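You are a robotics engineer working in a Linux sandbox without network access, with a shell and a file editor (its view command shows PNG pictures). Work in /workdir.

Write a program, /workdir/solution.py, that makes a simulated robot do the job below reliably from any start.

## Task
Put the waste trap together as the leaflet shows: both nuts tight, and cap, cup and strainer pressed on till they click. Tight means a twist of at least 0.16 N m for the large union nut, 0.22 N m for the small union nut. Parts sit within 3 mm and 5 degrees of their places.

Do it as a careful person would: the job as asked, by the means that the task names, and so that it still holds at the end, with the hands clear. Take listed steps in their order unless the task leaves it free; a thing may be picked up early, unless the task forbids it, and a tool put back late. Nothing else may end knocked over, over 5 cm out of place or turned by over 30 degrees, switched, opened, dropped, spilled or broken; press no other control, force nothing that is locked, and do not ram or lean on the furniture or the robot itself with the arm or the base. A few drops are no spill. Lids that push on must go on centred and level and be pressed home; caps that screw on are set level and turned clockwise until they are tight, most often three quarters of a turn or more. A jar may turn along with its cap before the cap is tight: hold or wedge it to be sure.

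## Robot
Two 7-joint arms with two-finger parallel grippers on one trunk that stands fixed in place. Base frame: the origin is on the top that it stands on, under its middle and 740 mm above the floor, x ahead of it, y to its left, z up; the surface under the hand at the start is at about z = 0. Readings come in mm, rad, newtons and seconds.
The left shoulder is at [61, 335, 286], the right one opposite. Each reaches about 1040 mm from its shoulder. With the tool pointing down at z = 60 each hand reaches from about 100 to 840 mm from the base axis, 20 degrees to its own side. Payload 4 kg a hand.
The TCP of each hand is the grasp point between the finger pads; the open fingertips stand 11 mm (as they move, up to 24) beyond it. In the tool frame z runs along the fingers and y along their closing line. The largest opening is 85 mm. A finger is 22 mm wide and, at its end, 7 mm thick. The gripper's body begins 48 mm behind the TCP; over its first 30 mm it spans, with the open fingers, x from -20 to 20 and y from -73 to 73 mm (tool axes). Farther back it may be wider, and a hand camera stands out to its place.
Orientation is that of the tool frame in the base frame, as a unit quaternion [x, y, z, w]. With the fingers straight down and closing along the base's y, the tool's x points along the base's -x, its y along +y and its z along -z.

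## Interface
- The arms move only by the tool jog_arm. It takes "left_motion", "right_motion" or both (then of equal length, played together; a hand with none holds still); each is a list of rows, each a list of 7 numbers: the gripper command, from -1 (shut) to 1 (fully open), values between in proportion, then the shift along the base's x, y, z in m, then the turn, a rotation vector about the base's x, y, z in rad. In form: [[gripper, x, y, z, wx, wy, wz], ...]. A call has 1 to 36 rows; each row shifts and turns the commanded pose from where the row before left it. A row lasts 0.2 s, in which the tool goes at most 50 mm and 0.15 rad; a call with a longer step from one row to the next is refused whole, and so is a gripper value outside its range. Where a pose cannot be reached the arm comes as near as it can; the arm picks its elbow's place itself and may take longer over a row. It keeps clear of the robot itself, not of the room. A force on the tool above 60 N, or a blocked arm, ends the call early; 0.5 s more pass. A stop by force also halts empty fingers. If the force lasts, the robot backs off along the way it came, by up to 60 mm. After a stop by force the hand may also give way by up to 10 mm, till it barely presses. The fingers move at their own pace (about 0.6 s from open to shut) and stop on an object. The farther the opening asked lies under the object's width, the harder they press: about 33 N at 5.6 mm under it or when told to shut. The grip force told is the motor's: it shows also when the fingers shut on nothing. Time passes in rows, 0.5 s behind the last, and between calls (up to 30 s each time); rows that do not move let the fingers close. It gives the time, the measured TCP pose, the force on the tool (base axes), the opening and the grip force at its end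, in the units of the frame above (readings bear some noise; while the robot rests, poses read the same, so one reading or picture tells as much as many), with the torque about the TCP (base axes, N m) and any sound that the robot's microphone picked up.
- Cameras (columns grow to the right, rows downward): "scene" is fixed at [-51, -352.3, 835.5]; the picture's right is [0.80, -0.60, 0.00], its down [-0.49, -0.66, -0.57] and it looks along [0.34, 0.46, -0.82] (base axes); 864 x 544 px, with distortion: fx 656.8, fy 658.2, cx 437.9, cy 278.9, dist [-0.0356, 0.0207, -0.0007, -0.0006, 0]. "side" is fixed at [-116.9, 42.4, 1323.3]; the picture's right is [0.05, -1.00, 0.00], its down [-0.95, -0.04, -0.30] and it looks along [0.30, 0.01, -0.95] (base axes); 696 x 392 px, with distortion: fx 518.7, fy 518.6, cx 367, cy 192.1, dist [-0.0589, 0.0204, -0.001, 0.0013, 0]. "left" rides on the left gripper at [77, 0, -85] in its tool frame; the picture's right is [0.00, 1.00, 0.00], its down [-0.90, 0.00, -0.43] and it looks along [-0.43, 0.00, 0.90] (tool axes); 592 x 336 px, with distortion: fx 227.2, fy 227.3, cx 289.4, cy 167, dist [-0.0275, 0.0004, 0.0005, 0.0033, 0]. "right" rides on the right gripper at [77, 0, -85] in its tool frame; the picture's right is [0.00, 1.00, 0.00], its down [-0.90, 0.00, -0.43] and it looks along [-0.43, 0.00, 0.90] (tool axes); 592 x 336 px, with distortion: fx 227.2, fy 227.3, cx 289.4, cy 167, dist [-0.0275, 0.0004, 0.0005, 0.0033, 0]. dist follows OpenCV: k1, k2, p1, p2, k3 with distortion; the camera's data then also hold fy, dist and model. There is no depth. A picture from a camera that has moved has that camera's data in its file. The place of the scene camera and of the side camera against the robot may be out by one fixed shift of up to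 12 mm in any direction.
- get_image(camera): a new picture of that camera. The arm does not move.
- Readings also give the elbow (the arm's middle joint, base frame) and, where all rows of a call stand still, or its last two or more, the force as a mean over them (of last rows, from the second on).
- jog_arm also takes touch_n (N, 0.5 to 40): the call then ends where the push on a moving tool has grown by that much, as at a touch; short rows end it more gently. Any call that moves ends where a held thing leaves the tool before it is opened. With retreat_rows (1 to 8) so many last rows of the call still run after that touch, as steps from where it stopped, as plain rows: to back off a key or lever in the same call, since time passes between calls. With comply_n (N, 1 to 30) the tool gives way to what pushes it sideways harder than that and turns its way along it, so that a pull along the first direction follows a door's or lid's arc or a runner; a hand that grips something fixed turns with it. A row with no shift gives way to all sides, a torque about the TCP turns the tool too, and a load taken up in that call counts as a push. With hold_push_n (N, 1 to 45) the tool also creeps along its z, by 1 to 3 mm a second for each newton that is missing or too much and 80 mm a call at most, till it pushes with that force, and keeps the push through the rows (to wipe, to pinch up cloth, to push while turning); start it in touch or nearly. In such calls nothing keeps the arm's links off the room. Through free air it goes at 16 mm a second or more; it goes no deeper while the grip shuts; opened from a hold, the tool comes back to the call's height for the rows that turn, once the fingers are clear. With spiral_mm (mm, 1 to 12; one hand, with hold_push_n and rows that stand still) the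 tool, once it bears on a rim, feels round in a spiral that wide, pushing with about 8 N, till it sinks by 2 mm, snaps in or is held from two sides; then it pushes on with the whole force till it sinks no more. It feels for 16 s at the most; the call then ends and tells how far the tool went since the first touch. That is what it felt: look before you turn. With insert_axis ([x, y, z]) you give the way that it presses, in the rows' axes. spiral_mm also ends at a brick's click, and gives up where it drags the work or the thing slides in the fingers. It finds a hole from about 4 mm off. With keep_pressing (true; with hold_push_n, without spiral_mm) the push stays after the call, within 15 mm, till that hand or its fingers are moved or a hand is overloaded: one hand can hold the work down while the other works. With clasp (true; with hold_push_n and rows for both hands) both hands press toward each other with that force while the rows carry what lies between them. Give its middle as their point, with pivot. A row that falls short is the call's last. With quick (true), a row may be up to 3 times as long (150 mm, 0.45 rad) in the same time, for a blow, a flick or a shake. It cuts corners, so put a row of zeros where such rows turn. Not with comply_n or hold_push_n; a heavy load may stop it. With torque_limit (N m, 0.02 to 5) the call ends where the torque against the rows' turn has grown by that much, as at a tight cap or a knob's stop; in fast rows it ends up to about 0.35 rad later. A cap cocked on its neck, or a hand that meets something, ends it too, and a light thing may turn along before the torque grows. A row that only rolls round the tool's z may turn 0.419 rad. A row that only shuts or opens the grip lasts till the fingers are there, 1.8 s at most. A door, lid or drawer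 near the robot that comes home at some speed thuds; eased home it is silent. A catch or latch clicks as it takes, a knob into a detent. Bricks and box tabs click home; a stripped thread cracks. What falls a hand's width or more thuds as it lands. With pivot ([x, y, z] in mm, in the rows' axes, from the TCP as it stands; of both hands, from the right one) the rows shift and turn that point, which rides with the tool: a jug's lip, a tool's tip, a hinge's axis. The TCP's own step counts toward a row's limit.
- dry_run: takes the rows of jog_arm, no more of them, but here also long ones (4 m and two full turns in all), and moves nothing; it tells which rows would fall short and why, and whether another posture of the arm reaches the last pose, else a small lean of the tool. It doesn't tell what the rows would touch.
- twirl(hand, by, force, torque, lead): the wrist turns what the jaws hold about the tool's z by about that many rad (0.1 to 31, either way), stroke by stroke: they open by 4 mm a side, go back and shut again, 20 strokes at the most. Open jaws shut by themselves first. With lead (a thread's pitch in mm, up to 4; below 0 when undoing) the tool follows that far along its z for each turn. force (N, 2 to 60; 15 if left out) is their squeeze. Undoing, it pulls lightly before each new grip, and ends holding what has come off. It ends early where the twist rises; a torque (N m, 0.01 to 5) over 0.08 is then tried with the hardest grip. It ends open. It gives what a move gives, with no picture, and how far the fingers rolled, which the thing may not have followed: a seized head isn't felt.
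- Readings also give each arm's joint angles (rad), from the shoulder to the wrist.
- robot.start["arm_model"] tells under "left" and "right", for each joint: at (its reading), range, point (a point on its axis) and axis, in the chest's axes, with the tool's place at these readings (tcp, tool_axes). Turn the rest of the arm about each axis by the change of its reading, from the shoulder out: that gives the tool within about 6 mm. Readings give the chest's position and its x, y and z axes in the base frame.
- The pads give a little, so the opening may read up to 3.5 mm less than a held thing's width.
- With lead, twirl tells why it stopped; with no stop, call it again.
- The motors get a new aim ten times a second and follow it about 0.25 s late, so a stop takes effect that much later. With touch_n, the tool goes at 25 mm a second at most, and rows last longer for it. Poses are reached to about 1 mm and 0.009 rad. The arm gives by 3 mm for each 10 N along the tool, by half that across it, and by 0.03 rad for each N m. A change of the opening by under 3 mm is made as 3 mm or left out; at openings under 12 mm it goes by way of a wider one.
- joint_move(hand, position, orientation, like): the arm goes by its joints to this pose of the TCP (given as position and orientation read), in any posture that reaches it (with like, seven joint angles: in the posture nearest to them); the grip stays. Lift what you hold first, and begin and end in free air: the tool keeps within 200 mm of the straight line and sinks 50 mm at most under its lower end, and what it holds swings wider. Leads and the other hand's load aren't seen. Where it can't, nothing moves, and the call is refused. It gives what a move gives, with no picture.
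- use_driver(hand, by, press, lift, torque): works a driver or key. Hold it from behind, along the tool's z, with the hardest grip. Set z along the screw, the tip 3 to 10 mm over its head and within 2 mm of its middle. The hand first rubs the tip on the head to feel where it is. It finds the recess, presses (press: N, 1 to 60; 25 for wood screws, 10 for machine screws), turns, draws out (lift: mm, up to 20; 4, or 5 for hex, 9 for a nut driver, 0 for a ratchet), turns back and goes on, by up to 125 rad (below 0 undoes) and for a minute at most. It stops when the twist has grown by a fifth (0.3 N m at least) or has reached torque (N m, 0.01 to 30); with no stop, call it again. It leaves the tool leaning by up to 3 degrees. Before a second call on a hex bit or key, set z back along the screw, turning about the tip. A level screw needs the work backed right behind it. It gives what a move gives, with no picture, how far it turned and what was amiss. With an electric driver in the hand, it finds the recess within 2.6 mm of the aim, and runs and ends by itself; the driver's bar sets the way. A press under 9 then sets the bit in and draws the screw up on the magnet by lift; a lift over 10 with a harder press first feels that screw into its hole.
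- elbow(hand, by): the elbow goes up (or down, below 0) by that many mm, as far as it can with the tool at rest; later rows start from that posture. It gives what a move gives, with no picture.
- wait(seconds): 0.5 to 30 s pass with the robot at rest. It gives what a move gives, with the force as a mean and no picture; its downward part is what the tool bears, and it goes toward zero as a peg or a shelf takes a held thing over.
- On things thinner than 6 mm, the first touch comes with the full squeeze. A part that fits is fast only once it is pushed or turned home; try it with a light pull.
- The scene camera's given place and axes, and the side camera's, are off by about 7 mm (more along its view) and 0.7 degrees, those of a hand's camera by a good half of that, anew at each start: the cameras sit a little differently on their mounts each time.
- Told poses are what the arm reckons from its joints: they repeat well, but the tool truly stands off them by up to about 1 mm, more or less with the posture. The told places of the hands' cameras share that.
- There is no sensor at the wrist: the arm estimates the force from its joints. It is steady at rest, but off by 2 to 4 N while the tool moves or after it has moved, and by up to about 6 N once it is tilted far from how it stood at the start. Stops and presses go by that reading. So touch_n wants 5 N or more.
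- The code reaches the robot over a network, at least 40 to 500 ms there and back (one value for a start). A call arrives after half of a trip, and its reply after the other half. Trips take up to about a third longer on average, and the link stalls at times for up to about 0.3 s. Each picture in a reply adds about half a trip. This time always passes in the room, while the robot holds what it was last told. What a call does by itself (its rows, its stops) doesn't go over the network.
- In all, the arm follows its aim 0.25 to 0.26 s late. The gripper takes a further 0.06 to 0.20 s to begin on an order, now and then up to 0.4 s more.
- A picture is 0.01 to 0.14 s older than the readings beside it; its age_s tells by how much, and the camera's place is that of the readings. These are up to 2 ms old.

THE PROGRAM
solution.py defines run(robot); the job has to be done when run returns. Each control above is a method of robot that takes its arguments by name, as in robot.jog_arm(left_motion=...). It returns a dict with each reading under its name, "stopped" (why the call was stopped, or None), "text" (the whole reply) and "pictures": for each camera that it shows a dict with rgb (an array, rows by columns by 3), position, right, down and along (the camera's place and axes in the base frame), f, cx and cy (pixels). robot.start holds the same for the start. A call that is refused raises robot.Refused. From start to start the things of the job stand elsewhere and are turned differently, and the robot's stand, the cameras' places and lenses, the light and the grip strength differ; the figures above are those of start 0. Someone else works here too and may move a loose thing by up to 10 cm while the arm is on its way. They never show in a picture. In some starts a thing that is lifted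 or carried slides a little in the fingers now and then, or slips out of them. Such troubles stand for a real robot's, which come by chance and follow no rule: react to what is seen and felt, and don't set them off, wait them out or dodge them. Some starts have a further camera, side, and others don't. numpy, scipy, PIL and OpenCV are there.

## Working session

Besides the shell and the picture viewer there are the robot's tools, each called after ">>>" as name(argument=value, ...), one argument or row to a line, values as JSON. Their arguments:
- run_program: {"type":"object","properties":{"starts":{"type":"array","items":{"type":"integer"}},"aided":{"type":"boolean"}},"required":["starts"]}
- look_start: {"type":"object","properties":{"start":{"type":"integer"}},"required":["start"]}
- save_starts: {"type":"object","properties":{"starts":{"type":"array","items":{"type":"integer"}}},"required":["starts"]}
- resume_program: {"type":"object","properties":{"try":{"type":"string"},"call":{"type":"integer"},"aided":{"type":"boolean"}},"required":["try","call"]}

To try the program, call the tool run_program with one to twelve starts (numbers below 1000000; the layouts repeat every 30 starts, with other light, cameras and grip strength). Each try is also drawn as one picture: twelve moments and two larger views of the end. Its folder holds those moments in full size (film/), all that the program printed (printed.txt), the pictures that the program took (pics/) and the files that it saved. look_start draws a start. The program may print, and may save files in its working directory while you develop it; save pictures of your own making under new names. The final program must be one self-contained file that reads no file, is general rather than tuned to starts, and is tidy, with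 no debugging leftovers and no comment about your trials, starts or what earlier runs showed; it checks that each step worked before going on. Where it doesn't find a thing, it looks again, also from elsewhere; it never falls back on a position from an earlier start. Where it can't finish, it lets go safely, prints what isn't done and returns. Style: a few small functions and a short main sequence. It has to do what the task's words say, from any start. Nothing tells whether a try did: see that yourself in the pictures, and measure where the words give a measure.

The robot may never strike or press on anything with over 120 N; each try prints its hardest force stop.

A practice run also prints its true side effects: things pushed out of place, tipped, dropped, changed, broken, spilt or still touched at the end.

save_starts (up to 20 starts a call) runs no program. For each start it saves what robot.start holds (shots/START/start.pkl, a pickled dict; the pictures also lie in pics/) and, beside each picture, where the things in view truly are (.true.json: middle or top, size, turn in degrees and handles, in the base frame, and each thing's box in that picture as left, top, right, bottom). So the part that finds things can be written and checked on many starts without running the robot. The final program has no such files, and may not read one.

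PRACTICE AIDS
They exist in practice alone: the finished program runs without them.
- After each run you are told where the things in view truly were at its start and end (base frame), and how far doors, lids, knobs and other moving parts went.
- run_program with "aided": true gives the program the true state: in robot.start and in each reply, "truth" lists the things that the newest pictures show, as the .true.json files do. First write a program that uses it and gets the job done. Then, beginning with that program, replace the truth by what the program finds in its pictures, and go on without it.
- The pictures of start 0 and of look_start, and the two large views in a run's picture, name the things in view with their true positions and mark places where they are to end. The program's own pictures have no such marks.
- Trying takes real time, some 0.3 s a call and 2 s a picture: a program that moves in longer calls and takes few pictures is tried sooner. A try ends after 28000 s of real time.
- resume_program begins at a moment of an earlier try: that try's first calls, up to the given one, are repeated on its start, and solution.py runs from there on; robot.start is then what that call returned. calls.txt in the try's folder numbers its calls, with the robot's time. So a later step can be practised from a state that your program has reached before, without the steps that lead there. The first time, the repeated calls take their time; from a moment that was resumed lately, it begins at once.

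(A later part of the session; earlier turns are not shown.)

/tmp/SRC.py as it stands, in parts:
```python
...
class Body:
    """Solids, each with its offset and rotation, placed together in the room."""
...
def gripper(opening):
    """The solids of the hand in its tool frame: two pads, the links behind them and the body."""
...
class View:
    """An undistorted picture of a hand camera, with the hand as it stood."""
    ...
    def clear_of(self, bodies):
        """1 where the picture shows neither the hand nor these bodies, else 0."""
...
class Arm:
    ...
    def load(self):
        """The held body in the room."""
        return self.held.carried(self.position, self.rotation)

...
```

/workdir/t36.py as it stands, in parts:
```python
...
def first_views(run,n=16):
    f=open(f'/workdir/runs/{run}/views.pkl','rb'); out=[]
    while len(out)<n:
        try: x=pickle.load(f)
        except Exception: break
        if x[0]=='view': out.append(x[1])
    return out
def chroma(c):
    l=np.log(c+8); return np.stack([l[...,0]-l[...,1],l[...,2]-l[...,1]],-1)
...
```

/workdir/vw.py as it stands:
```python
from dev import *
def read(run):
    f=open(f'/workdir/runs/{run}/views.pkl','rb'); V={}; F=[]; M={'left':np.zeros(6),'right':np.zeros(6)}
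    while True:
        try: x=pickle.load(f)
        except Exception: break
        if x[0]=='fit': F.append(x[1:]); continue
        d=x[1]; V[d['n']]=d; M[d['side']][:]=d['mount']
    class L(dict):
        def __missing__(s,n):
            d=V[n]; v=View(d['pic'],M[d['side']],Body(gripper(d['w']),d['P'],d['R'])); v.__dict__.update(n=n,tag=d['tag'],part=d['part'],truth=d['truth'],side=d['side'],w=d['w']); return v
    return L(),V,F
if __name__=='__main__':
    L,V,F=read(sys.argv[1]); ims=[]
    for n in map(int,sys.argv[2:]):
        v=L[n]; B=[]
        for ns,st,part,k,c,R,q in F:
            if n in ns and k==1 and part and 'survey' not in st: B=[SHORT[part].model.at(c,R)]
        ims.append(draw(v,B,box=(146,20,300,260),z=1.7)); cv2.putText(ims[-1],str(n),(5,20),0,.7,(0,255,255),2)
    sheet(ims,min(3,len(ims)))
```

```bash
cd /workdir; cat > t37.py <<'E'
from t36 import *
for run in '052_start240','052_start246','050_start215','052_start262','050_start237':
    D=first_views(run,200)
    for side in 'left','right':
        C=[]
        for d in D:
            if d['side']!=side: continue
            v=View(d['pic'],np.zeros(6),Body(gripper(d['w']),d['P'],d['R']))
            hand=cv2.erode(1-v.clear_of([]),np.ones((19,19)))>0; C.append([*np.median(chroma(v.smooth[hand]),0),np.median(v.smooth[hand][:,1]),d['w']])
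        if not C: continue
        C=np.array(C); print(run,side,len(C),'first',C[0,:3],'sweep',C[:6,:3].mean(0),'sd6',C[:6,:2].std(0),'all',C[:,:3].mean(0),'sd',C[:,:2].std(0),'maxdev',abs(C[:,:2]-C[:6,:2].mean(0)).max(0))
E
python t37.py; ls shots/0 shots/0/pics
```

```text
052_start240 left 32 first [ 0.1  -0.15 54.85] sweep [ 0.08 -0.15 40.87] sd6 [0.02 0.03] all [ 0.08 -0.15 44.99] sd [0.02 0.03] maxdev [0.05 0.08]
052_start240 right 64 first [ 0.08 -0.13 47.79] sweep [ 0.08 -0.14 43.27] sd6 [0.01 0.01] all [ 0.08 -0.15 39.1 ] sd [0.02 0.02] maxdev [0.06 0.09]
052_start246 left 60 first [ 0.07 -0.1  42.61] sweep [ 0.06 -0.11 42.69] sd6 [0.02 0.03] all [ 0.06 -0.1  47.27] sd [0.03 0.03] maxdev [0.1  0.12]
052_start246 right 53 first [ 0.11 -0.12 58.23] sweep [ 0.1  -0.13 51.08] sd6 [0.01 0.01] all [ 0.1  -0.14 47.77] sd [0.02 0.03] maxdev [0.04 0.07]
050_start215 left 63 first [ 0.12 -0.14 48.53] sweep [ 0.11 -0.14 40.57] sd6 [0.02 0.03] all [ 0.11 -0.15 46.29] sd [0.03 0.04] maxdev [0.11 0.15]
050_start215 right 45 first [ 0.12 -0.16 41.41] sweep [ 0.12 -0.17 40.59] sd6 [0.01 0.01] all [ 0.13 -0.19 36.06] sd [0.02 0.02] maxdev [0.07 0.09]
052_start262 left 10 first [-0.17  0.01 50.78] sweep [-0.18 -0.01 47.93] sd6 [0.02 0.03] all [-0.19  0.   46.04] sd [0.02 0.03] maxdev [0.04 0.06]
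050_start237 left 38 first [ 0.08 -0.14 40.95] sweep [ 0.07 -0.15 41.83] sd6 [0.02 0.03] all [ 0.07 -0.16 42.24] sd [0.02 0.03] maxdev [0.07 0.11]
050_start237 right 59 first [ 0.11 -0.16 36.64] sweep [ 0.11 -0.18 34.91] sd6 [0.01 0.01] all [ 0.1  -0.17 35.35] sd [0.02 0.03] maxdev [0.05 0.08]
shots/0:
pics
start.pkl

shots/0/pics:
000_left.json
000_left.png
000_left.true.json
000_right.json
000_right.png
000_right.true.json
000_scene.json
000_scene.png
000_scene.true.json
000_side.json
000_side.png
000_side.true.json
```

>>> save_starts(
  starts=[262,5001,5002,5003,5004,5005,5006,5007,5008,5009,5010,5011,5012,5013,5014,5015,5016,5017,5018,5019],
)

```text
shots/262: start.pkl, pics/000_scene.true.json, pics/000_right.true.json, pics/000_left.true.json, pics/000_side.true.json
shots/5001: start.pkl, pics/000_scene.true.json, pics/000_right.true.json, pics/000_left.true.json, pics/000_side.true.json
shots/5002: start.pkl, pics/000_scene.true.json, pics/000_right.true.json, pics/000_left.true.json, pics/000_side.true.json
shots/5003: start.pkl, pics/000_scene.true.json, pics/000_right.true.json, pics/000_left.true.json, pics/000_side.true.json
shots/5004: start.pkl, pics/000_scene.true.json, pics/000_right.true.json, pics/000_left.true.json, pics/000_side.true.json
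shots/5005: start.pkl, pics/000_scene.true.json, pics/000_right.true.json, pics/000_left.true.json, pics/000_side.true.json
shots/5006: start.pkl, pics/000_scene.true.json, pics/000_right.true.json, pics/000_left.true.json, pics/000_side.true.json
shots/5007: start.pkl, pics/000_scene.true.json, pics/000_right.true.json, pics/000_left.true.json, pics/000_side.true.json
shots/5008: start.pkl, pics/000_scene.true.json, pics/000_right.true.json, pics/000_left.true.json, pics/000_side.true.json
shots/5009: start.pkl, pics/000_scene.true.json, pics/000_right.true.json, pics/000_left.true.json, pics/000_side.true.json
shots/5010: start.pkl, pics/000_scene.true.json, pics/000_right.true.json, pics/000_left.true.json, pics/000_side.true.json
shots/5011: start.pkl, pics/000_scene.true.json, pics/000_right.true.json, pics/000_left.true.json, pics/000_side.true.json
shots/5012: start.pkl, pics/000_scene.true.json, pics/000_right.true.json, pics/000_left.true.json, pics/000_side.true.json
shots/5013: start.pkl, pics/000_scene.true.json, pics/000_right.true.json, pics/000_left.true.json, pics/000_side.true.json
shots/5014: start.pkl, pics/000_scene.true.json, pics/000_right.true.json, pics/000_left.true.json, pics/000_side.true.json
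shots/5015: start.pkl, pics/000_scene.true.json, pics/000_right.true.json, pics/000_left.true.json, pics/000_side.true.json
shots/5016: start.pkl, pics/000_scene.true.json, pics/000_right.true.json, pics/000_left.true.json, pics/000_side.true.json
shots/5017: start.pkl, pics/000_scene.true.json, pics/000_right.true.json, pics/000_left.true.json, pics/000_side.true.json
shots/5018: start.pkl, pics/000_scene.true.json, pics/000_right.true.json, pics/000_left.true.json, pics/000_side.true.json
shots/5019: start.pkl, pics/000_scene.true.json, pics/000_right.true.json, pics/000_left.true.json, pics/000_side.true.json
```

>>> save_starts(
  starts=[5020,5021,5022,5023,5024,5025,5026,5027,5028,5029,5030,5031,5032,5033,5034,5035,5036,5037,5038,5039],
)

```text
shots/5020: start.pkl, pics/000_scene.true.json, pics/000_right.true.json, pics/000_left.true.json, pics/000_side.true.json
shots/5021: start.pkl, pics/000_scene.true.json, pics/000_right.true.json, pics/000_left.true.json, pics/000_side.true.json
shots/5022: start.pkl, pics/000_scene.true.json, pics/000_right.true.json, pics/000_left.true.json, pics/000_side.true.json
shots/5023: start.pkl, pics/000_scene.true.json, pics/000_right.true.json, pics/000_left.true.json, pics/000_side.true.json
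shots/5024: start.pkl, pics/000_scene.true.json, pics/000_right.true.json, pics/000_left.true.json, pics/000_side.true.json
shots/5025: start.pkl, pics/000_scene.true.json, pics/000_right.true.json, pics/000_left.true.json, pics/000_side.true.json
shots/5026: start.pkl, pics/000_scene.true.json, pics/000_right.true.json, pics/000_left.true.json, pics/000_side.true.json
shots/5027: start.pkl, pics/000_scene.true.json, pics/000_right.true.json, pics/000_left.true.json, pics/000_side.true.json
shots/5028: start.pkl, pics/000_scene.true.json, pics/000_right.true.json, pics/000_left.true.json, pics/000_side.true.json
shots/5029: start.pkl, pics/000_scene.true.json, pics/000_right.true.json, pics/000_left.true.json, pics/000_side.true.json
shots/5030: start.pkl, pics/000_scene.true.json, pics/000_right.true.json, pics/000_left.true.json, pics/000_side.true.json
shots/5031: start.pkl, pics/000_scene.true.json, pics/000_right.true.json, pics/000_left.true.json, pics/000_side.true.json
shots/5032: start.pkl, pics/000_scene.true.json, pics/000_right.true.json, pics/000_left.true.json, pics/000_side.true.json
shots/5033: start.pkl, pics/000_scene.true.json, pics/000_right.true.json, pics/000_left.true.json, pics/000_side.true.json
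shots/5034: start.pkl, pics/000_scene.true.json, pics/000_right.true.json, pics/000_left.true.json, pics/000_side.true.json
shots/5035: start.pkl, pics/000_scene.true.json, pics/000_right.true.json, pics/000_left.true.json, pics/000_side.true.json
shots/5036: start.pkl, pics/000_scene.true.json, pics/000_right.true.json, pics/000_left.true.json, pics/000_side.true.json
shots/5037: start.pkl, pics/000_scene.true.json, pics/000_right.true.json, pics/000_left.true.json, pics/000_side.true.json
shots/5038: start.pkl, pics/000_scene.true.json, pics/000_right.true.json, pics/000_left.true.json, pics/000_side.true.json
shots/5039: start.pkl, pics/000_scene.true.json, pics/000_right.true.json, pics/000_left.true.json, pics/000_side.true.json
```

>>> save_starts(
  starts=[5040,5041,5042,5043,5044,5045,5046,5047,5048,5049,5050,5051,5052,5053,5054,5055,5056,5057,5058,5059],
)

```text
shots/5040: start.pkl, pics/000_scene.true.json, pics/000_right.true.json, pics/000_left.true.json, pics/000_side.true.json
shots/5041: start.pkl, pics/000_scene.true.json, pics/000_right.true.json, pics/000_left.true.json, pics/000_side.true.json
shots/5042: start.pkl, pics/000_scene.true.json, pics/000_right.true.json, pics/000_left.true.json, pics/000_side.true.json
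shots/5043: start.pkl, pics/000_scene.true.json, pics/000_right.true.json, pics/000_left.true.json, pics/000_side.true.json
shots/5044: start.pkl, pics/000_scene.true.json, pics/000_right.true.json, pics/000_left.true.json, pics/000_side.true.json
shots/5045: start.pkl, pics/000_scene.true.json, pics/000_right.true.json, pics/000_left.true.json, pics/000_side.true.json
shots/5046: start.pkl, pics/000_scene.true.json, pics/000_right.true.json, pics/000_left.true.json, pics/000_side.true.json
shots/5047: start.pkl, pics/000_scene.true.json, pics/000_right.true.json, pics/000_left.true.json, pics/000_side.true.json
shots/5048: start.pkl, pics/000_scene.true.json, pics/000_right.true.json, pics/000_left.true.json, pics/000_side.true.json
shots/5049: start.pkl, pics/000_scene.true.json, pics/000_right.true.json, pics/000_left.true.json, pics/000_side.true.json
shots/5050: start.pkl, pics/000_scene.true.json, pics/000_right.true.json, pics/000_left.true.json, pics/000_side.true.json
shots/5051: start.pkl, pics/000_scene.true.json, pics/000_right.true.json, pics/000_left.true.json, pics/000_side.true.json
shots/5052: start.pkl, pics/000_scene.true.json, pics/000_right.true.json, pics/000_left.true.json, pics/000_side.true.json
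shots/5053: start.pkl, pics/000_scene.true.json, pics/000_right.true.json, pics/000_left.true.json, pics/000_side.true.json
shots/5054: start.pkl, pics/000_scene.true.json, pics/000_right.true.json, pics/000_left.true.json, pics/000_side.true.json
shots/5055: start.pkl, pics/000_scene.true.json, pics/000_right.true.json, pics/000_left.true.json, pics/000_side.true.json
shots/5056: start.pkl, pics/000_scene.true.json, pics/000_right.true.json, pics/000_left.true.json, pics/000_side.true.json
shots/5057: start.pkl, pics/000_scene.true.json, pics/000_right.true.json, pics/000_left.true.json, pics/000_side.true.json
shots/5058: start.pkl, pics/000_scene.true.json, pics/000_right.true.json, pics/000_left.true.json, pics/000_side.true.json
shots/5059: start.pkl, pics/000_scene.true.json, pics/000_right.true.json, pics/000_left.true.json, pics/000_side.true.json
```

>>> save_starts(
  starts=[5060,5061,5062,5063,5064,5065,5066,5067,5068,5069,5070,5071,5072,5073,5074,5075,5076,5077,5078,5079],
)

```text
shots/5060: start.pkl, pics/000_scene.true.json, pics/000_right.true.json, pics/000_left.true.json, pics/000_side.true.json
shots/5061: start.pkl, pics/000_scene.true.json, pics/000_right.true.json, pics/000_left.true.json, pics/000_side.true.json
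shots/5062: start.pkl, pics/000_scene.true.json, pics/000_right.true.json, pics/000_left.true.json, pics/000_side.true.json
shots/5063: start.pkl, pics/000_scene.true.json, pics/000_right.true.json, pics/000_left.true.json, pics/000_side.true.json
shots/5064: start.pkl, pics/000_scene.true.json, pics/000_right.true.json, pics/000_left.true.json, pics/000_side.true.json
shots/5065: start.pkl, pics/000_scene.true.json, pics/000_right.true.json, pics/000_left.true.json, pics/000_side.true.json
shots/5066: start.pkl, pics/000_scene.true.json, pics/000_right.true.json, pics/000_left.true.json, pics/000_side.true.json
shots/5067: start.pkl, pics/000_scene.true.json, pics/000_right.true.json, pics/000_left.true.json, pics/000_side.true.json
shots/5068: start.pkl, pics/000_scene.true.json, pics/000_right.true.json, pics/000_left.true.json, pics/000_side.true.json
shots/5069: start.pkl, pics/000_scene.true.json, pics/000_right.true.json, pics/000_left.true.json, pics/000_side.true.json
shots/5070: start.pkl, pics/000_scene.true.json, pics/000_right.true.json, pics/000_left.true.json, pics/000_side.true.json
shots/5071: start.pkl, pics/000_scene.true.json, pics/000_right.true.json, pics/000_left.true.json, pics/000_side.true.json
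shots/5072: start.pkl, pics/000_scene.true.json, pics/000_right.true.json, pics/000_left.true.json, pics/000_side.true.json
shots/5073: start.pkl, pics/000_scene.true.json, pics/000_right.true.json, pics/000_left.true.json, pics/000_side.true.json
shots/5074: start.pkl, pics/000_scene.true.json, pics/000_right.true.json, pics/000_left.true.json, pics/000_side.true.json
shots/5075: start.pkl, pics/000_scene.true.json, pics/000_right.true.json, pics/000_left.true.json, pics/000_side.true.json
shots/5076: start.pkl, pics/000_scene.true.json, pics/000_right.true.json, pics/000_left.true.json, pics/000_side.true.json
shots/5077: start.pkl, pics/000_scene.true.json, pics/000_right.true.json, pics/000_left.true.json, pics/000_side.true.json
shots/5078: start.pkl, pics/000_scene.true.json, pics/000_right.true.json, pics/000_left.true.json, pics/000_side.true.json
shots/5079: start.pkl, pics/000_scene.true.json, pics/000_right.true.json, pics/000_left.true.json, pics/000_side.true.json
```

```bash
cd /workdir; cat > t38.py <<'E'
from t36 import *
from PIL import Image
rows=[]
for s in sorted(map(int,os.listdir('shots'))):
    st=pickle.load(open(f'shots/{s}/start.pkl','rb'))
    for side in 'left','right':
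        P=np.array(st[side+'_position'],float); R=Rotation.from_quat(st[side+'_orientation']).as_matrix()
        v=View(st['pictures'][side],np.zeros(6),Body(gripper(85),P,R))
        hand=cv2.erode(1-v.clear_of([]),np.ones((19,19)))>0; f=np.median(chroma(v.smooth[hand]),0)
        raw=st['pictures'][side]['rgb'].astype(np.float32); noise=np.median(abs(raw-cv2.GaussianBlur(raw,(0,0),1.5))[hand])
        g=v.smooth[...,1]; rows.append((s,side=='left',*f,np.median(g[hand]),np.median(g[~hand]),noise,(v.rgb.max(2)>250).mean()))
A=np.array(rows,float); np.set_printoptions(precision=3)
print(len(A)); print('pct',np.percentile(A[:,2:],[0,2,10,50,90,98,100],axis=0))
for c in (2,3,5,6,7):
    o=np.argsort(A[:,c]); print(c,[(int(A[i,0]),int(A[i,1]),round(A[i,c],2)) for i in [*o[:4],*o[-4:]]])
E
python t38.py
```

```text
220
pct [[ -0.185  -0.23   24.34   87.098   0.679   0.   ]
 [  0.011  -0.214  30.37  106.883   0.746   0.   ]
 [  0.039  -0.184  34.83  119.465   0.823   0.   ]
 [  0.082  -0.139  42.908 142.459   1.313   0.01 ]
 [  0.127  -0.093  49.983 164.452   1.891   0.113]
 [  0.161  -0.066  54.554 178.938   2.158   0.199]
 [  0.174   0.022  59.908 191.946   2.359   0.305]]
2 [(262, 1, -0.19), (27, 1, -0.02), (5050, 0, -0.02), (5055, 0, 0.0), (5002, 0, 0.16), (5024, 0, 0.17), (5078, 1, 0.17), (5071, 1, 0.17)]
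3 [(5044, 1, -0.23), (5069, 1, -0.23), (5002, 0, -0.22), (5033, 1, -0.22), (27, 0, -0.06), (23, 0, -0.05), (27, 1, -0.04), (262, 1, 0.02)]
5 [(5033, 1, 87.1), (26, 1, 100.67), (20, 1, 102.95), (12, 1, 104.03), (5018, 0, 181.46), (5060, 0, 184.48), (5026, 0, 188.28), (25, 0, 191.95)]
6 [(5005, 0, 0.68), (5031, 1, 0.7), (5021, 0, 0.7), (5073, 1, 0.7), (19, 1, 2.22), (1, 0, 2.27), (5035, 0, 2.32), (5009, 0, 2.36)]
7 [(0, 0, 0.0), (2, 0, 0.0), (3, 0, 0.0), (4, 1, 0.0), (5026, 0, 0.21), (5031, 0, 0.22), (5051, 0, 0.22), (25, 0, 0.3)]
```

```bash
cd /workdir; ls; wc -l src/*.py; cat src/c_vision.py
```

```text
SRC.py
__pycache__
batch.py
bench.py
col.py
dev.py
devtools.py
dims.py
e1.py
e2.py
ed.py
hooks.py
kin.py
lg
lgp
lib0.py
lib1.py
lib2.py
log.txt
m1.py
m2.py
m3.py
meas.py
parts.pkl
pics
pl1.py
pl2.py
q.py
queue.txt
runs
scene.pkl
shots
show.py
sm
solution.py
src
st1.py
start0
t1.py
t10.py
t11.py
t12.py
t13.py
t14.py
t15.py
t16.py
t17.py
t18.py
t19.py
t2.py
t20.py
t21.py
t22.py
t23.py
t24.py
t25.py
t26.py
t27.py
t28.py
t29.py
t3.py
t30.py
t31.py
t32.py
t33.py
t34.py
t35.py
t36.py
t37.py
t38.py
t4.py
t5.py
t6.py
t7.py
t8.py
t9.py
truth0.json
v
views.pkl
vw.py
wrapper.py
  219 src/a_geometry.py
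  160 src/b_things.py
  332 src/c_vision.py
  186 src/d_arm.py
  200 src/e_scene.py
  152 src/f_plan.py
  352 src/g_job.py
 1601 total


# ---------------------------------------------------------------- seeing

STANDING = np.eye(6)[[0, 1, 5]]  # the shifts and the turn that are open to a thing that stands level


def ramp(values, low, high):
    return np.clip((values - low) / (high - low), 0, 1)


class View:
    """An undistorted picture of a hand camera, with the hand as it stood."""

    def __init__(self, picture, mount, hand):
        self.mount, self.hand = mount, hand
        self.lens = np.array([[picture['f'], 0, picture['cx']], [0, picture.get('fy', picture['f']), picture['cy']], [0, 0, 1]])
        self.told_eye = np.array(picture['position'], float)
        self.told_axes = Rotation.from_matrix(np.array([picture[k] for k in ('right', 'down', 'along')]).T).as_matrix()
        self.size = picture['rgb'].shape[1::-1]
        maps = cv2.initUndistortRectifyMap(self.lens, np.array(picture.get('dist', [0.0] * 5)), None, self.lens, self.size, cv2.CV_32F)
        self.rgb = cv2.remap(picture['rgb'], *maps, cv2.INTER_CUBIC, borderMode=cv2.BORDER_REPLICATE)
        self.smooth = cv2.GaussianBlur(self.rgb.astype(np.float32), (0, 0), 0.7)

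    @property
    def eye(self):
        return self.told_eye + self.told_axes @ self.mount[:3]

    @property
    def axes(self):
        return self.told_axes @ turn(self.mount[3:])

    def project(self, points):
        rays = (points - self.eye) @ (self.axes @ self.lens.T)
        return rays[..., :2] / np.maximum(rays[..., 2:], 1e-3)

    def shows(self, points, bodies):
        pixels = self.project(points)
        result = ((pixels > 4) & (pixels < np.subtract(self.size, 5))).all(1)
        result[result] = ~hidden(self.eye, points[result], [self.hand, *bodies])
        return result

    def colour(self, name):
        """How surely each pixel is of that colour, from 0 to 1."""
        logs = np.log(self.smooth + 8)
        red, blue = logs[..., 0] - logs[..., 1] - 0.04, logs[..., 2] - logs[..., 1] + 0.10
        if name == 'green':
            return ramp(-red - 0.3 * blue, 0.09, 0.19) * ramp(blue, 0.2, 0.1)
        if name == 'blue':
            return ramp(blue - 0.5 * red, 0.25, 0.5)
        if name == 'red':
            return ramp(red + 0.5 * blue, 0.3, 0.6)
        return ramp(0.47 * red + 0.88 * blue, -0.17, -0.09) * ramp(abs(red), 0.25, 0.13)

    def reddened(self):
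        """The view with nothing in it but how red each pixel is."""
        view = copy(self)
        view.smooth = np.maximum(self.smooth[..., :1] - self.smooth[..., 1:2], 0).repeat(3, 2)
        return view

    @cached_property
    def grain(self):
        """Thin edges as complex numbers: the size tells how clear, the phase is twice the direction."""
        gradient = (cv2.Sobel(self.smooth, -1, 1, 0) + 1j * cv2.Sobel(self.smooth, -1, 0, 1)) / 8
        power = (abs(gradient) ** 2).sum(2)
        crest = (power / (cv2.dilate(power, np.ones((3, 3))) + 1e-3)) ** 2
        edges = (gradient ** 2).sum(2) / (power + 7 ** 2) * crest * self.clear_of([])
        return 2 * ndimage.gaussian_filter(edges, 1.2).astype(np.complex64)

    def fit(self, part, centres, axes):
        """For many poses at once, how well the part's outline runs along the picture's edges."""
        sight = unit(self.eye - centres)
        across = unit(np.cross(axes, sight) + 1e-6)
        frames = np.stack([np.cross(across, axes), across, axes], 1)
        camera = self.axes @ self.lens.T
        looks = part.looks[np.rint(angle_between(axes, sight) / np.pi * (len(part.looks) - 1)).astype(int)]
        rays = looks @ (frames @ camera).astype(np.float32) + (((centres - self.eye) @ camera).astype(np.float32))[:, None]
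        pixels, onward = np.split((rays[..., 0] + 1j * rays[..., 1]) / np.maximum(rays[..., 2], 1), 2, axis=1)
        along = (onward - pixels) ** 2
        index = np.ravel_multi_index(((pixels.imag + 0.5).astype(int), (pixels.real + 0.5).astype(int)), self.grain.shape, mode='clip')
        return -((self.grain.ravel()[index] * along.conj()).real / (abs(along) + 1e-6)).mean(1)

    def clear_of(self, bodies):
        """1 where the picture shows neither the hand nor these bodies, else 0."""
        mask = np.ones(self.size[::-1], np.float32)
        for body in (self.hand, *bodies):
            for shape, centre, axes in body.placed():
                points = shape.outline((self.eye - centre) @ axes)[0] @ axes.T + centre
                pixels = self.project(points[(points - self.eye) @ self.axes[:, 2] > 10])
                if len(pixels):
                    cv2.fillConvexPoly(mask, cv2.convexHull(pixels.astype(np.int32)), 0)
        return cv2.erode(mask, np.ones((7, 7)))


class Volume:
    """For each cell of a box, the share of the views that show a colour where the cell lies."""

    def __init__(self, views, colour, low, high, cell, known=()):
        self.low, self.cell = np.array(low, float), cell
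        columns, rows, levels = np.ceil((high - self.low) / cell).astype(int)
        votes = np.zeros((levels, rows, columns, 2), np.float32)
        for view in views:
            usable = view.clear_of(known)
            layers = np.dstack([view.colour(colour) * usable, usable]).astype(np.float32)
            for level in range(levels):
                plane = view.lens @ view.axes.T @ np.c_[cell * X, cell * Y, self.low + level * cell * Z - view.eye]
                ahead = plane[2, 0] * np.arange(columns) + plane[2, 1] * np.arange(rows)[:, None] + plane[2, 2] > 20
                votes[level] += ahead[..., None] * cv2.warpPerspective(
                    layers, plane, (columns, rows), flags=cv2.INTER_LINEAR | cv2.WARP_INVERSE_MAP)
        self.share = np.ascontiguousarray(((votes[..., 0] + 0.25) / (votes[..., 1] + 0.5)).T)

    def match(self, template, centres, rotations):
        """For each pose, how much more the colour shows inside the template than round it."""
        points, weights = template
        cells = ((centres - self.low)[:, None] + points @ rotations.transpose(0, 2, 1)) / self.cell + 0.5
        index = np.ravel_multi_index(np.moveaxis(cells.astype(int), 2, 0), self.share.shape, mode='clip')
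        return self.share.ravel()[index] ** 2 @ weights


def evolve(score, spread, rounds=8, count=500):
    """Random search round zero that narrows down on the offsets that score best."""
    mean, shape = np.zeros(len(spread)), np.diag(spread)
    for stage in np.linspace(1, 0, rounds):
        trials = mean + RANDOM.standard_normal((count, len(spread))) @ shape.T
        trials[0] = mean
        elite = trials[np.argsort(-score(trials, stage))[:count // 10]]
        shape = np.linalg.cholesky(0.8 * np.cov(elite.T) + 0.15 * shape @ shape.T)
        mean = elite.mean(0)
    return mean


class Edges:
    """The picture edges across a body's outline, and how twists of the body or of the camera shift that outline."""
    STEP = 0.5

    def __init__(self, views, body, others, twists, with_mount, reach):
        self.offsets = np.arange(-reach, reach + 0.1, self.STEP)
        slopes, gradients = zip(*[self.measure(view, body, others, twists, with_mount) for view in views])
        self.slopes, gradient = np.vstack(slopes), np.vstack(gradients)
        before, here, after = np.roll(gradient, 1, 1), gradient, np.roll(gradient, -1, 1)
        self.strength = (here >= after) & (here > before) & (abs(self.offsets) < reach)
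        self.strength = self.strength * here ** 2 / (here ** 2 + 9 ** 2)
        self.places = self.offsets + np.clip((before - after) / np.minimum(before - 2 * here + after, -1e-3), -1, 1) * self.STEP / 2

    def measure(self, view, body, others, twists, with_mount):
        points, tangents = body.outline(view.eye)
        shown = view.shows(points, [body, *others])
        points, tangents = points[shown], tangents[shown]
        pixels = view.project(points)
        normals = unit(view.project(points + 0.1 * tangents) - pixels)[:, ::-1] * [1, -1]
        flows = [twist[:3] + np.cross(twist[3:], points - body.centre) for twist in twists]
        if with_mount:
            flows += [-axis + 0 * points for axis in view.told_axes.T]
            flows += [-np.cross(axis, points - view.eye) for axis in view.axes.T]
        slopes = [((view.project(points + 1e-4 * flow) - pixels) * normals).sum(1) * 1e4 for flow in flows]
        across = pixels[:, None] + np.r_[self.offsets[0] - self.STEP, self.offsets, self.offsets[-1] + self.STEP][:, None] * normals[:, None]
        colours = lookup(view.smooth, across[..., 0], across[..., 1])
        return np.array(slopes).T, norm(colours[:, 2:] - colours[:, :-2])

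    def scores(self, trials, stage):
        blur = (0.7 + 1.3 * stage) / self.STEP
        keep = slice(None, None, len(self.slopes) // 1200 + 1)
        table = ndimage.gaussian_filter1d(self.strength[keep], blur, axis=1, mode='constant')
        columns = (trials @ self.slopes[keep].T - self.offsets[0]) / self.STEP
        return lookup(table, columns, np.broadcast_to(np.arange(len(table)), columns.shape), cv2.BORDER_CONSTANT).mean(1) * blur * 2.5

    def nearest(self, step, width=0.8):
        """For each outline point, the edge that the step puts it near and how well that edge suits."""
        suit = self.strength * np.exp(-0.5 * ((self.places - (self.slopes @ step)[:, None]) / width) ** 2)
        best = np.arange(len(suit)), suit.argmax(1)
        return self.places[best], suit[best]


def refine(views, body, twists, spread, others=(), mount=None, search=True):
    """Fits the body's outline to the views' edges. Returns the body and the share of its outline that lies on edges."""
    spread, total = np.array(spread, float), np.zeros(len(spread))
    for reach in ([14, 5, 3] if search else [3, 3]):
        edges = Edges(views, body, others, twists, mount is not None, reach)
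        if len(edges.slopes) < 15:
            return body, 0
        step = np.zeros(len(spread))
        if reach > 3:
            step = evolve(lambda trials, stage: edges.scores(trials, stage) - 0.002 * norm((total + trials) / spread) ** 2,
                          spread * (1 if reach > 5 else 0.3))
        for _ in range(6):
            places, weights = edges.nearest(step)
            weighted = edges.slopes.T * weights
            step = np.linalg.solve(weighted @ edges.slopes + np.diag(spread ** -2), weighted @ places - total / spread ** 2)
        total += step
        twist = step[:len(twists)] @ twists
        body = body.moved(twist[:3], twist[3:])
        if mount is not None:
            mount += step[len(twists):]
    return body, edges.nearest(step, 0.6)[1].mean()


def find_standing(views, model, colour, levels):
    """Finds the board, the leaflet or the trap, which stand level, by where its colour shows at some heights."""
    volume = Volume(views, colour, (40, -520, levels[0]), (700, 580, levels[-1] + 4), 4)
    model = model.at(0 * Z, np.eye(3))
    layers = [template_of(model, model, (-160, -310, level), (190, 310, level), 7, 100) for level in levels]
    template = np.vstack([points for points, _ in layers]), np.hstack([weights for _, weights in layers]) / len(levels)

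    def score(poses):
        return volume.match(template, poses * [1, 1, 0], turn(poses[:, 2:] * Z))

    poses = lattice(np.arange(130, 620, 14.), np.arange(-260, 330, 14.), np.arange(-np.pi, np.pi, 0.14))
    poses = poses[np.argsort(-np.concatenate([score(some) for some in np.array_split(poses, 30)]))[:8]]
    poses = np.array([pose + evolve(lambda trials, _: score(pose + trials), [15, 15, 0.1], 6, 300) for pose in poses])
    x, y, yaw = poses[score(poses).argmax()]
    return model.at((x, y, 0), turn(yaw * Z))


def peaks_of(volume, plan, spacing, least, count):
    peaks = np.argwhere((plan == ndimage.maximum_filter(plan, int(spacing), mode='constant', cval=np.inf)) & (plan > least))
    return volume.low[:2] + volume.cell * peaks[np.argsort(-plan[tuple(peaks.T)])[:count]]


def seeds_in(volume, part):
    """Places where the volume holds a lump of about the part's size, or the form of the standing part."""
    size, least = part.shape.radius / volume.cell, 0.7 if part.colour == 'neutral' else 0.52
    mass = ndimage.gaussian_filter(ramp(volume.share[:, :, 4:], least, least + 0.2).sum(2), 0.7 * size)
    cells, form = np.argwhere(mass > 0.03), 0 * mass
    for some in np.array_split(cells, 20):
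        places = np.c_[volume.low[:2] + volume.cell * some, np.full(len(some), part.shape.half)]
        form[tuple(some.T)] = np.max([volume.match(part.template, places + level * Z, np.eye(3)[None]) for level in LEVELS], 0)
    seeds = np.vstack([peaks_of(volume, form, size, 0.25, 3), peaks_of(volume, mass, 1.5 * size, 0.15, 12)])
    return [seed for i, seed in enumerate(seeds) if all(norm(seeds[:i] - seed) > 6)]


def guesses_at(seed, part, views, volume, levels):
    """Poses of the part near a place, with its lowest point at about those levels, that suit the views, as (score, body)."""
    def poses(values):
        axes = unit(values[:, 3:])
        return values[:, :3] + part.depth(axes)[:, None] * Z, axes

    def score(values):
        centres, axes = poses(values)
        aloft = abs(values[:, 2] - np.clip(values[:, 2], min(levels) - 1, max(levels) + 1))
        edges = np.mean([view.fit(part, centres, axes) for view in views], 0)
        return edges + 0.5 * volume.match(part.template, centres, turn(swing(Z, axes))) - 0.03 * aloft

    trials = np.c_[seed + RANDOM.normal(0, 2 + 0.15 * part.shape.reach, (2400, 2)),
                   RANDOM.choice(levels, 2400), unit(RANDOM.normal(size=(2400, 3)))]
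    trials[:400, 3:] = Z + RANDOM.normal(0, 0.15, (400, 3))
    trials[:, :2] += trials[:, 3:5] * RANDOM.uniform(-0.6, 0.6, (2400, 1)) * part.shape.half
    trials, found = trials[np.argsort(-score(trials))], []
    for _ in range(3):
        best = trials[0] + evolve(lambda steps, _: score(trials[0] + steps), [4, 4, 3, 0.2, 0.2, 0.2], 7, 150)
        trials = trials[trials[:, 3:] @ unit(best[3:]) < 0.85]
        centres, axes = poses(best[None])
        found.append((score(best[None])[0], part.at(centres[0], axes[0])))
    return found


def best_views(views, place, others, count):
    """The views that show the surroundings of a place best."""
    probes = place + lattice([-20, 20], [-20, 20], [5, 25])
    worth = [view.shows(probes, others).mean() ** 3 / norm(view.eye - place) for view in views]
    return [views[i] for i in np.argsort(worth)[::-1][:count] if worth[i] > 0]


def refine_part(views, part, body, others, spread=(2, 2, 2, 0.12, 0.12)):
    twists = np.vstack([np.eye(6)[:3], np.c_[np.zeros((2, 3)), body.rotation.T[:2]]])
    body, quality = refine(views, body, twists, spread, others)
    if part is CAP and mouth_evidence(views, body, others) < 0:
        body = part.at(body.centre, -body.axis)
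    return body, quality * min(1, 2 * coloured(views, part, body, others))


def mouth_evidence(views, cap, others):
    """Above zero if the cap's mouth is at the end where it is taken to be. The mouth shows darker than its rim."""
    evidence, bore = 0, CAP.shape.profile[0, 0]
    for view in views:
        end = np.sign((view.eye - cap.centre) @ cap.axis)
        rim, inner = (cap.point((bore + step) * CIRCLE + end * CAP.shape.half * Z) for step in (1.5, -1.8))
        shown = view.shows(rim, others) & view.shows(inner, others)
        slant = abs(unit(view.eye - rim.mean(0)) @ cap.axis)
        if slant > 0.3 and shown.mean() > 0.5:
            outside, inside = (np.log(lookup(view.smooth, *view.project(ring[shown]).T) + 8).mean() for ring in (rim, inner))
            evidence += end * np.clip(0.3 + inside - outside, -0.3, 0.3) * (slant / norm(view.eye - cap.centre)) ** 2
    return evidence


def coloured(views, part, body, others):
    """The share of a part that shows in its colour."""
    inside, shares = body.point(part.inside), [0]
    for view in views:
        pixels = view.project(inside[view.shows(inside, others)])
        shares.extend(lookup(view.colour(part.colour), *pixels.T))
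    return np.mean(shares)


def agreement(views, body, others):
    """The share of a body's outline that lies on the views' edges, if it may shift a little."""
    return refine(views, body, np.eye(6)[:3], [1, 1, 0.5], others, search=False)[1]


def poses_near(part, place, levels, views, others):
    """Fits of the part, in whatever way it may lie there, to close views of a place, as (body, quality)."""
    volume = Volume(views, part.colour, [*place[:2] - 70, min(levels) - 10], [*place[:2] + 70, max(levels) + 100], 2.5)
    guesses = [guess for _, guess in guesses_at(place[:2], part, views, volume, levels)]
    return [refine_part(views, part, part.at(guess.centre, axis), others) for guess in guesses for axis in part.ways(guess.axis)]


def candidates_for(part, views, volume, others):
    """The likeliest poses of a part on the table, as (score, part, body)."""
    guesses = []
    for seed in seeds_in(volume, part):
        near = best_views(views, np.r_[seed, 15], others, 6)
        if len(near) > 1:
            guesses += [(*guess, near) for guess in guesses_at(seed, part, near[:4], volume, [*LEVELS, 8])]
    for score, guess, near in sorted(guesses, key=lambda each: -each[0])[:3]:
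        for axis in part.ways(guess.axis):
            body, quality = refine_part(near, part, part.at(guess.centre, axis), others)
            yield 0.5 * score + quality, part, body


def find_parts(views, parts, low, high, known, others):
    """The poses of those parts that show in a box. A second round leaves out of the pictures what the first has found."""
    found = {}
    for least in (0.75, 0.62):
        missing, bodies = [part for part in parts if part not in found], list(found.values())
        volumes = {colour: Volume(views, colour, low, high, 2.5, bodies + known * (colour == 'neutral'))
                   for colour in {part.colour for part in missing}}
        candidates = [each for part in missing for each in candidates_for(part, views, volumes[part.colour], others + bodies)]
        for score, part, body in sorted(candidates, key=lambda each: -each[0]):
            inside = body.point(part.inside)
            free = all(other.distance(inside).min() > -1 and norm(other.centre - body.centre) > 12 for other in found.values())
            if score > least and free and part not in found:
                found[part] = part.settled(body, others)
    return found
```

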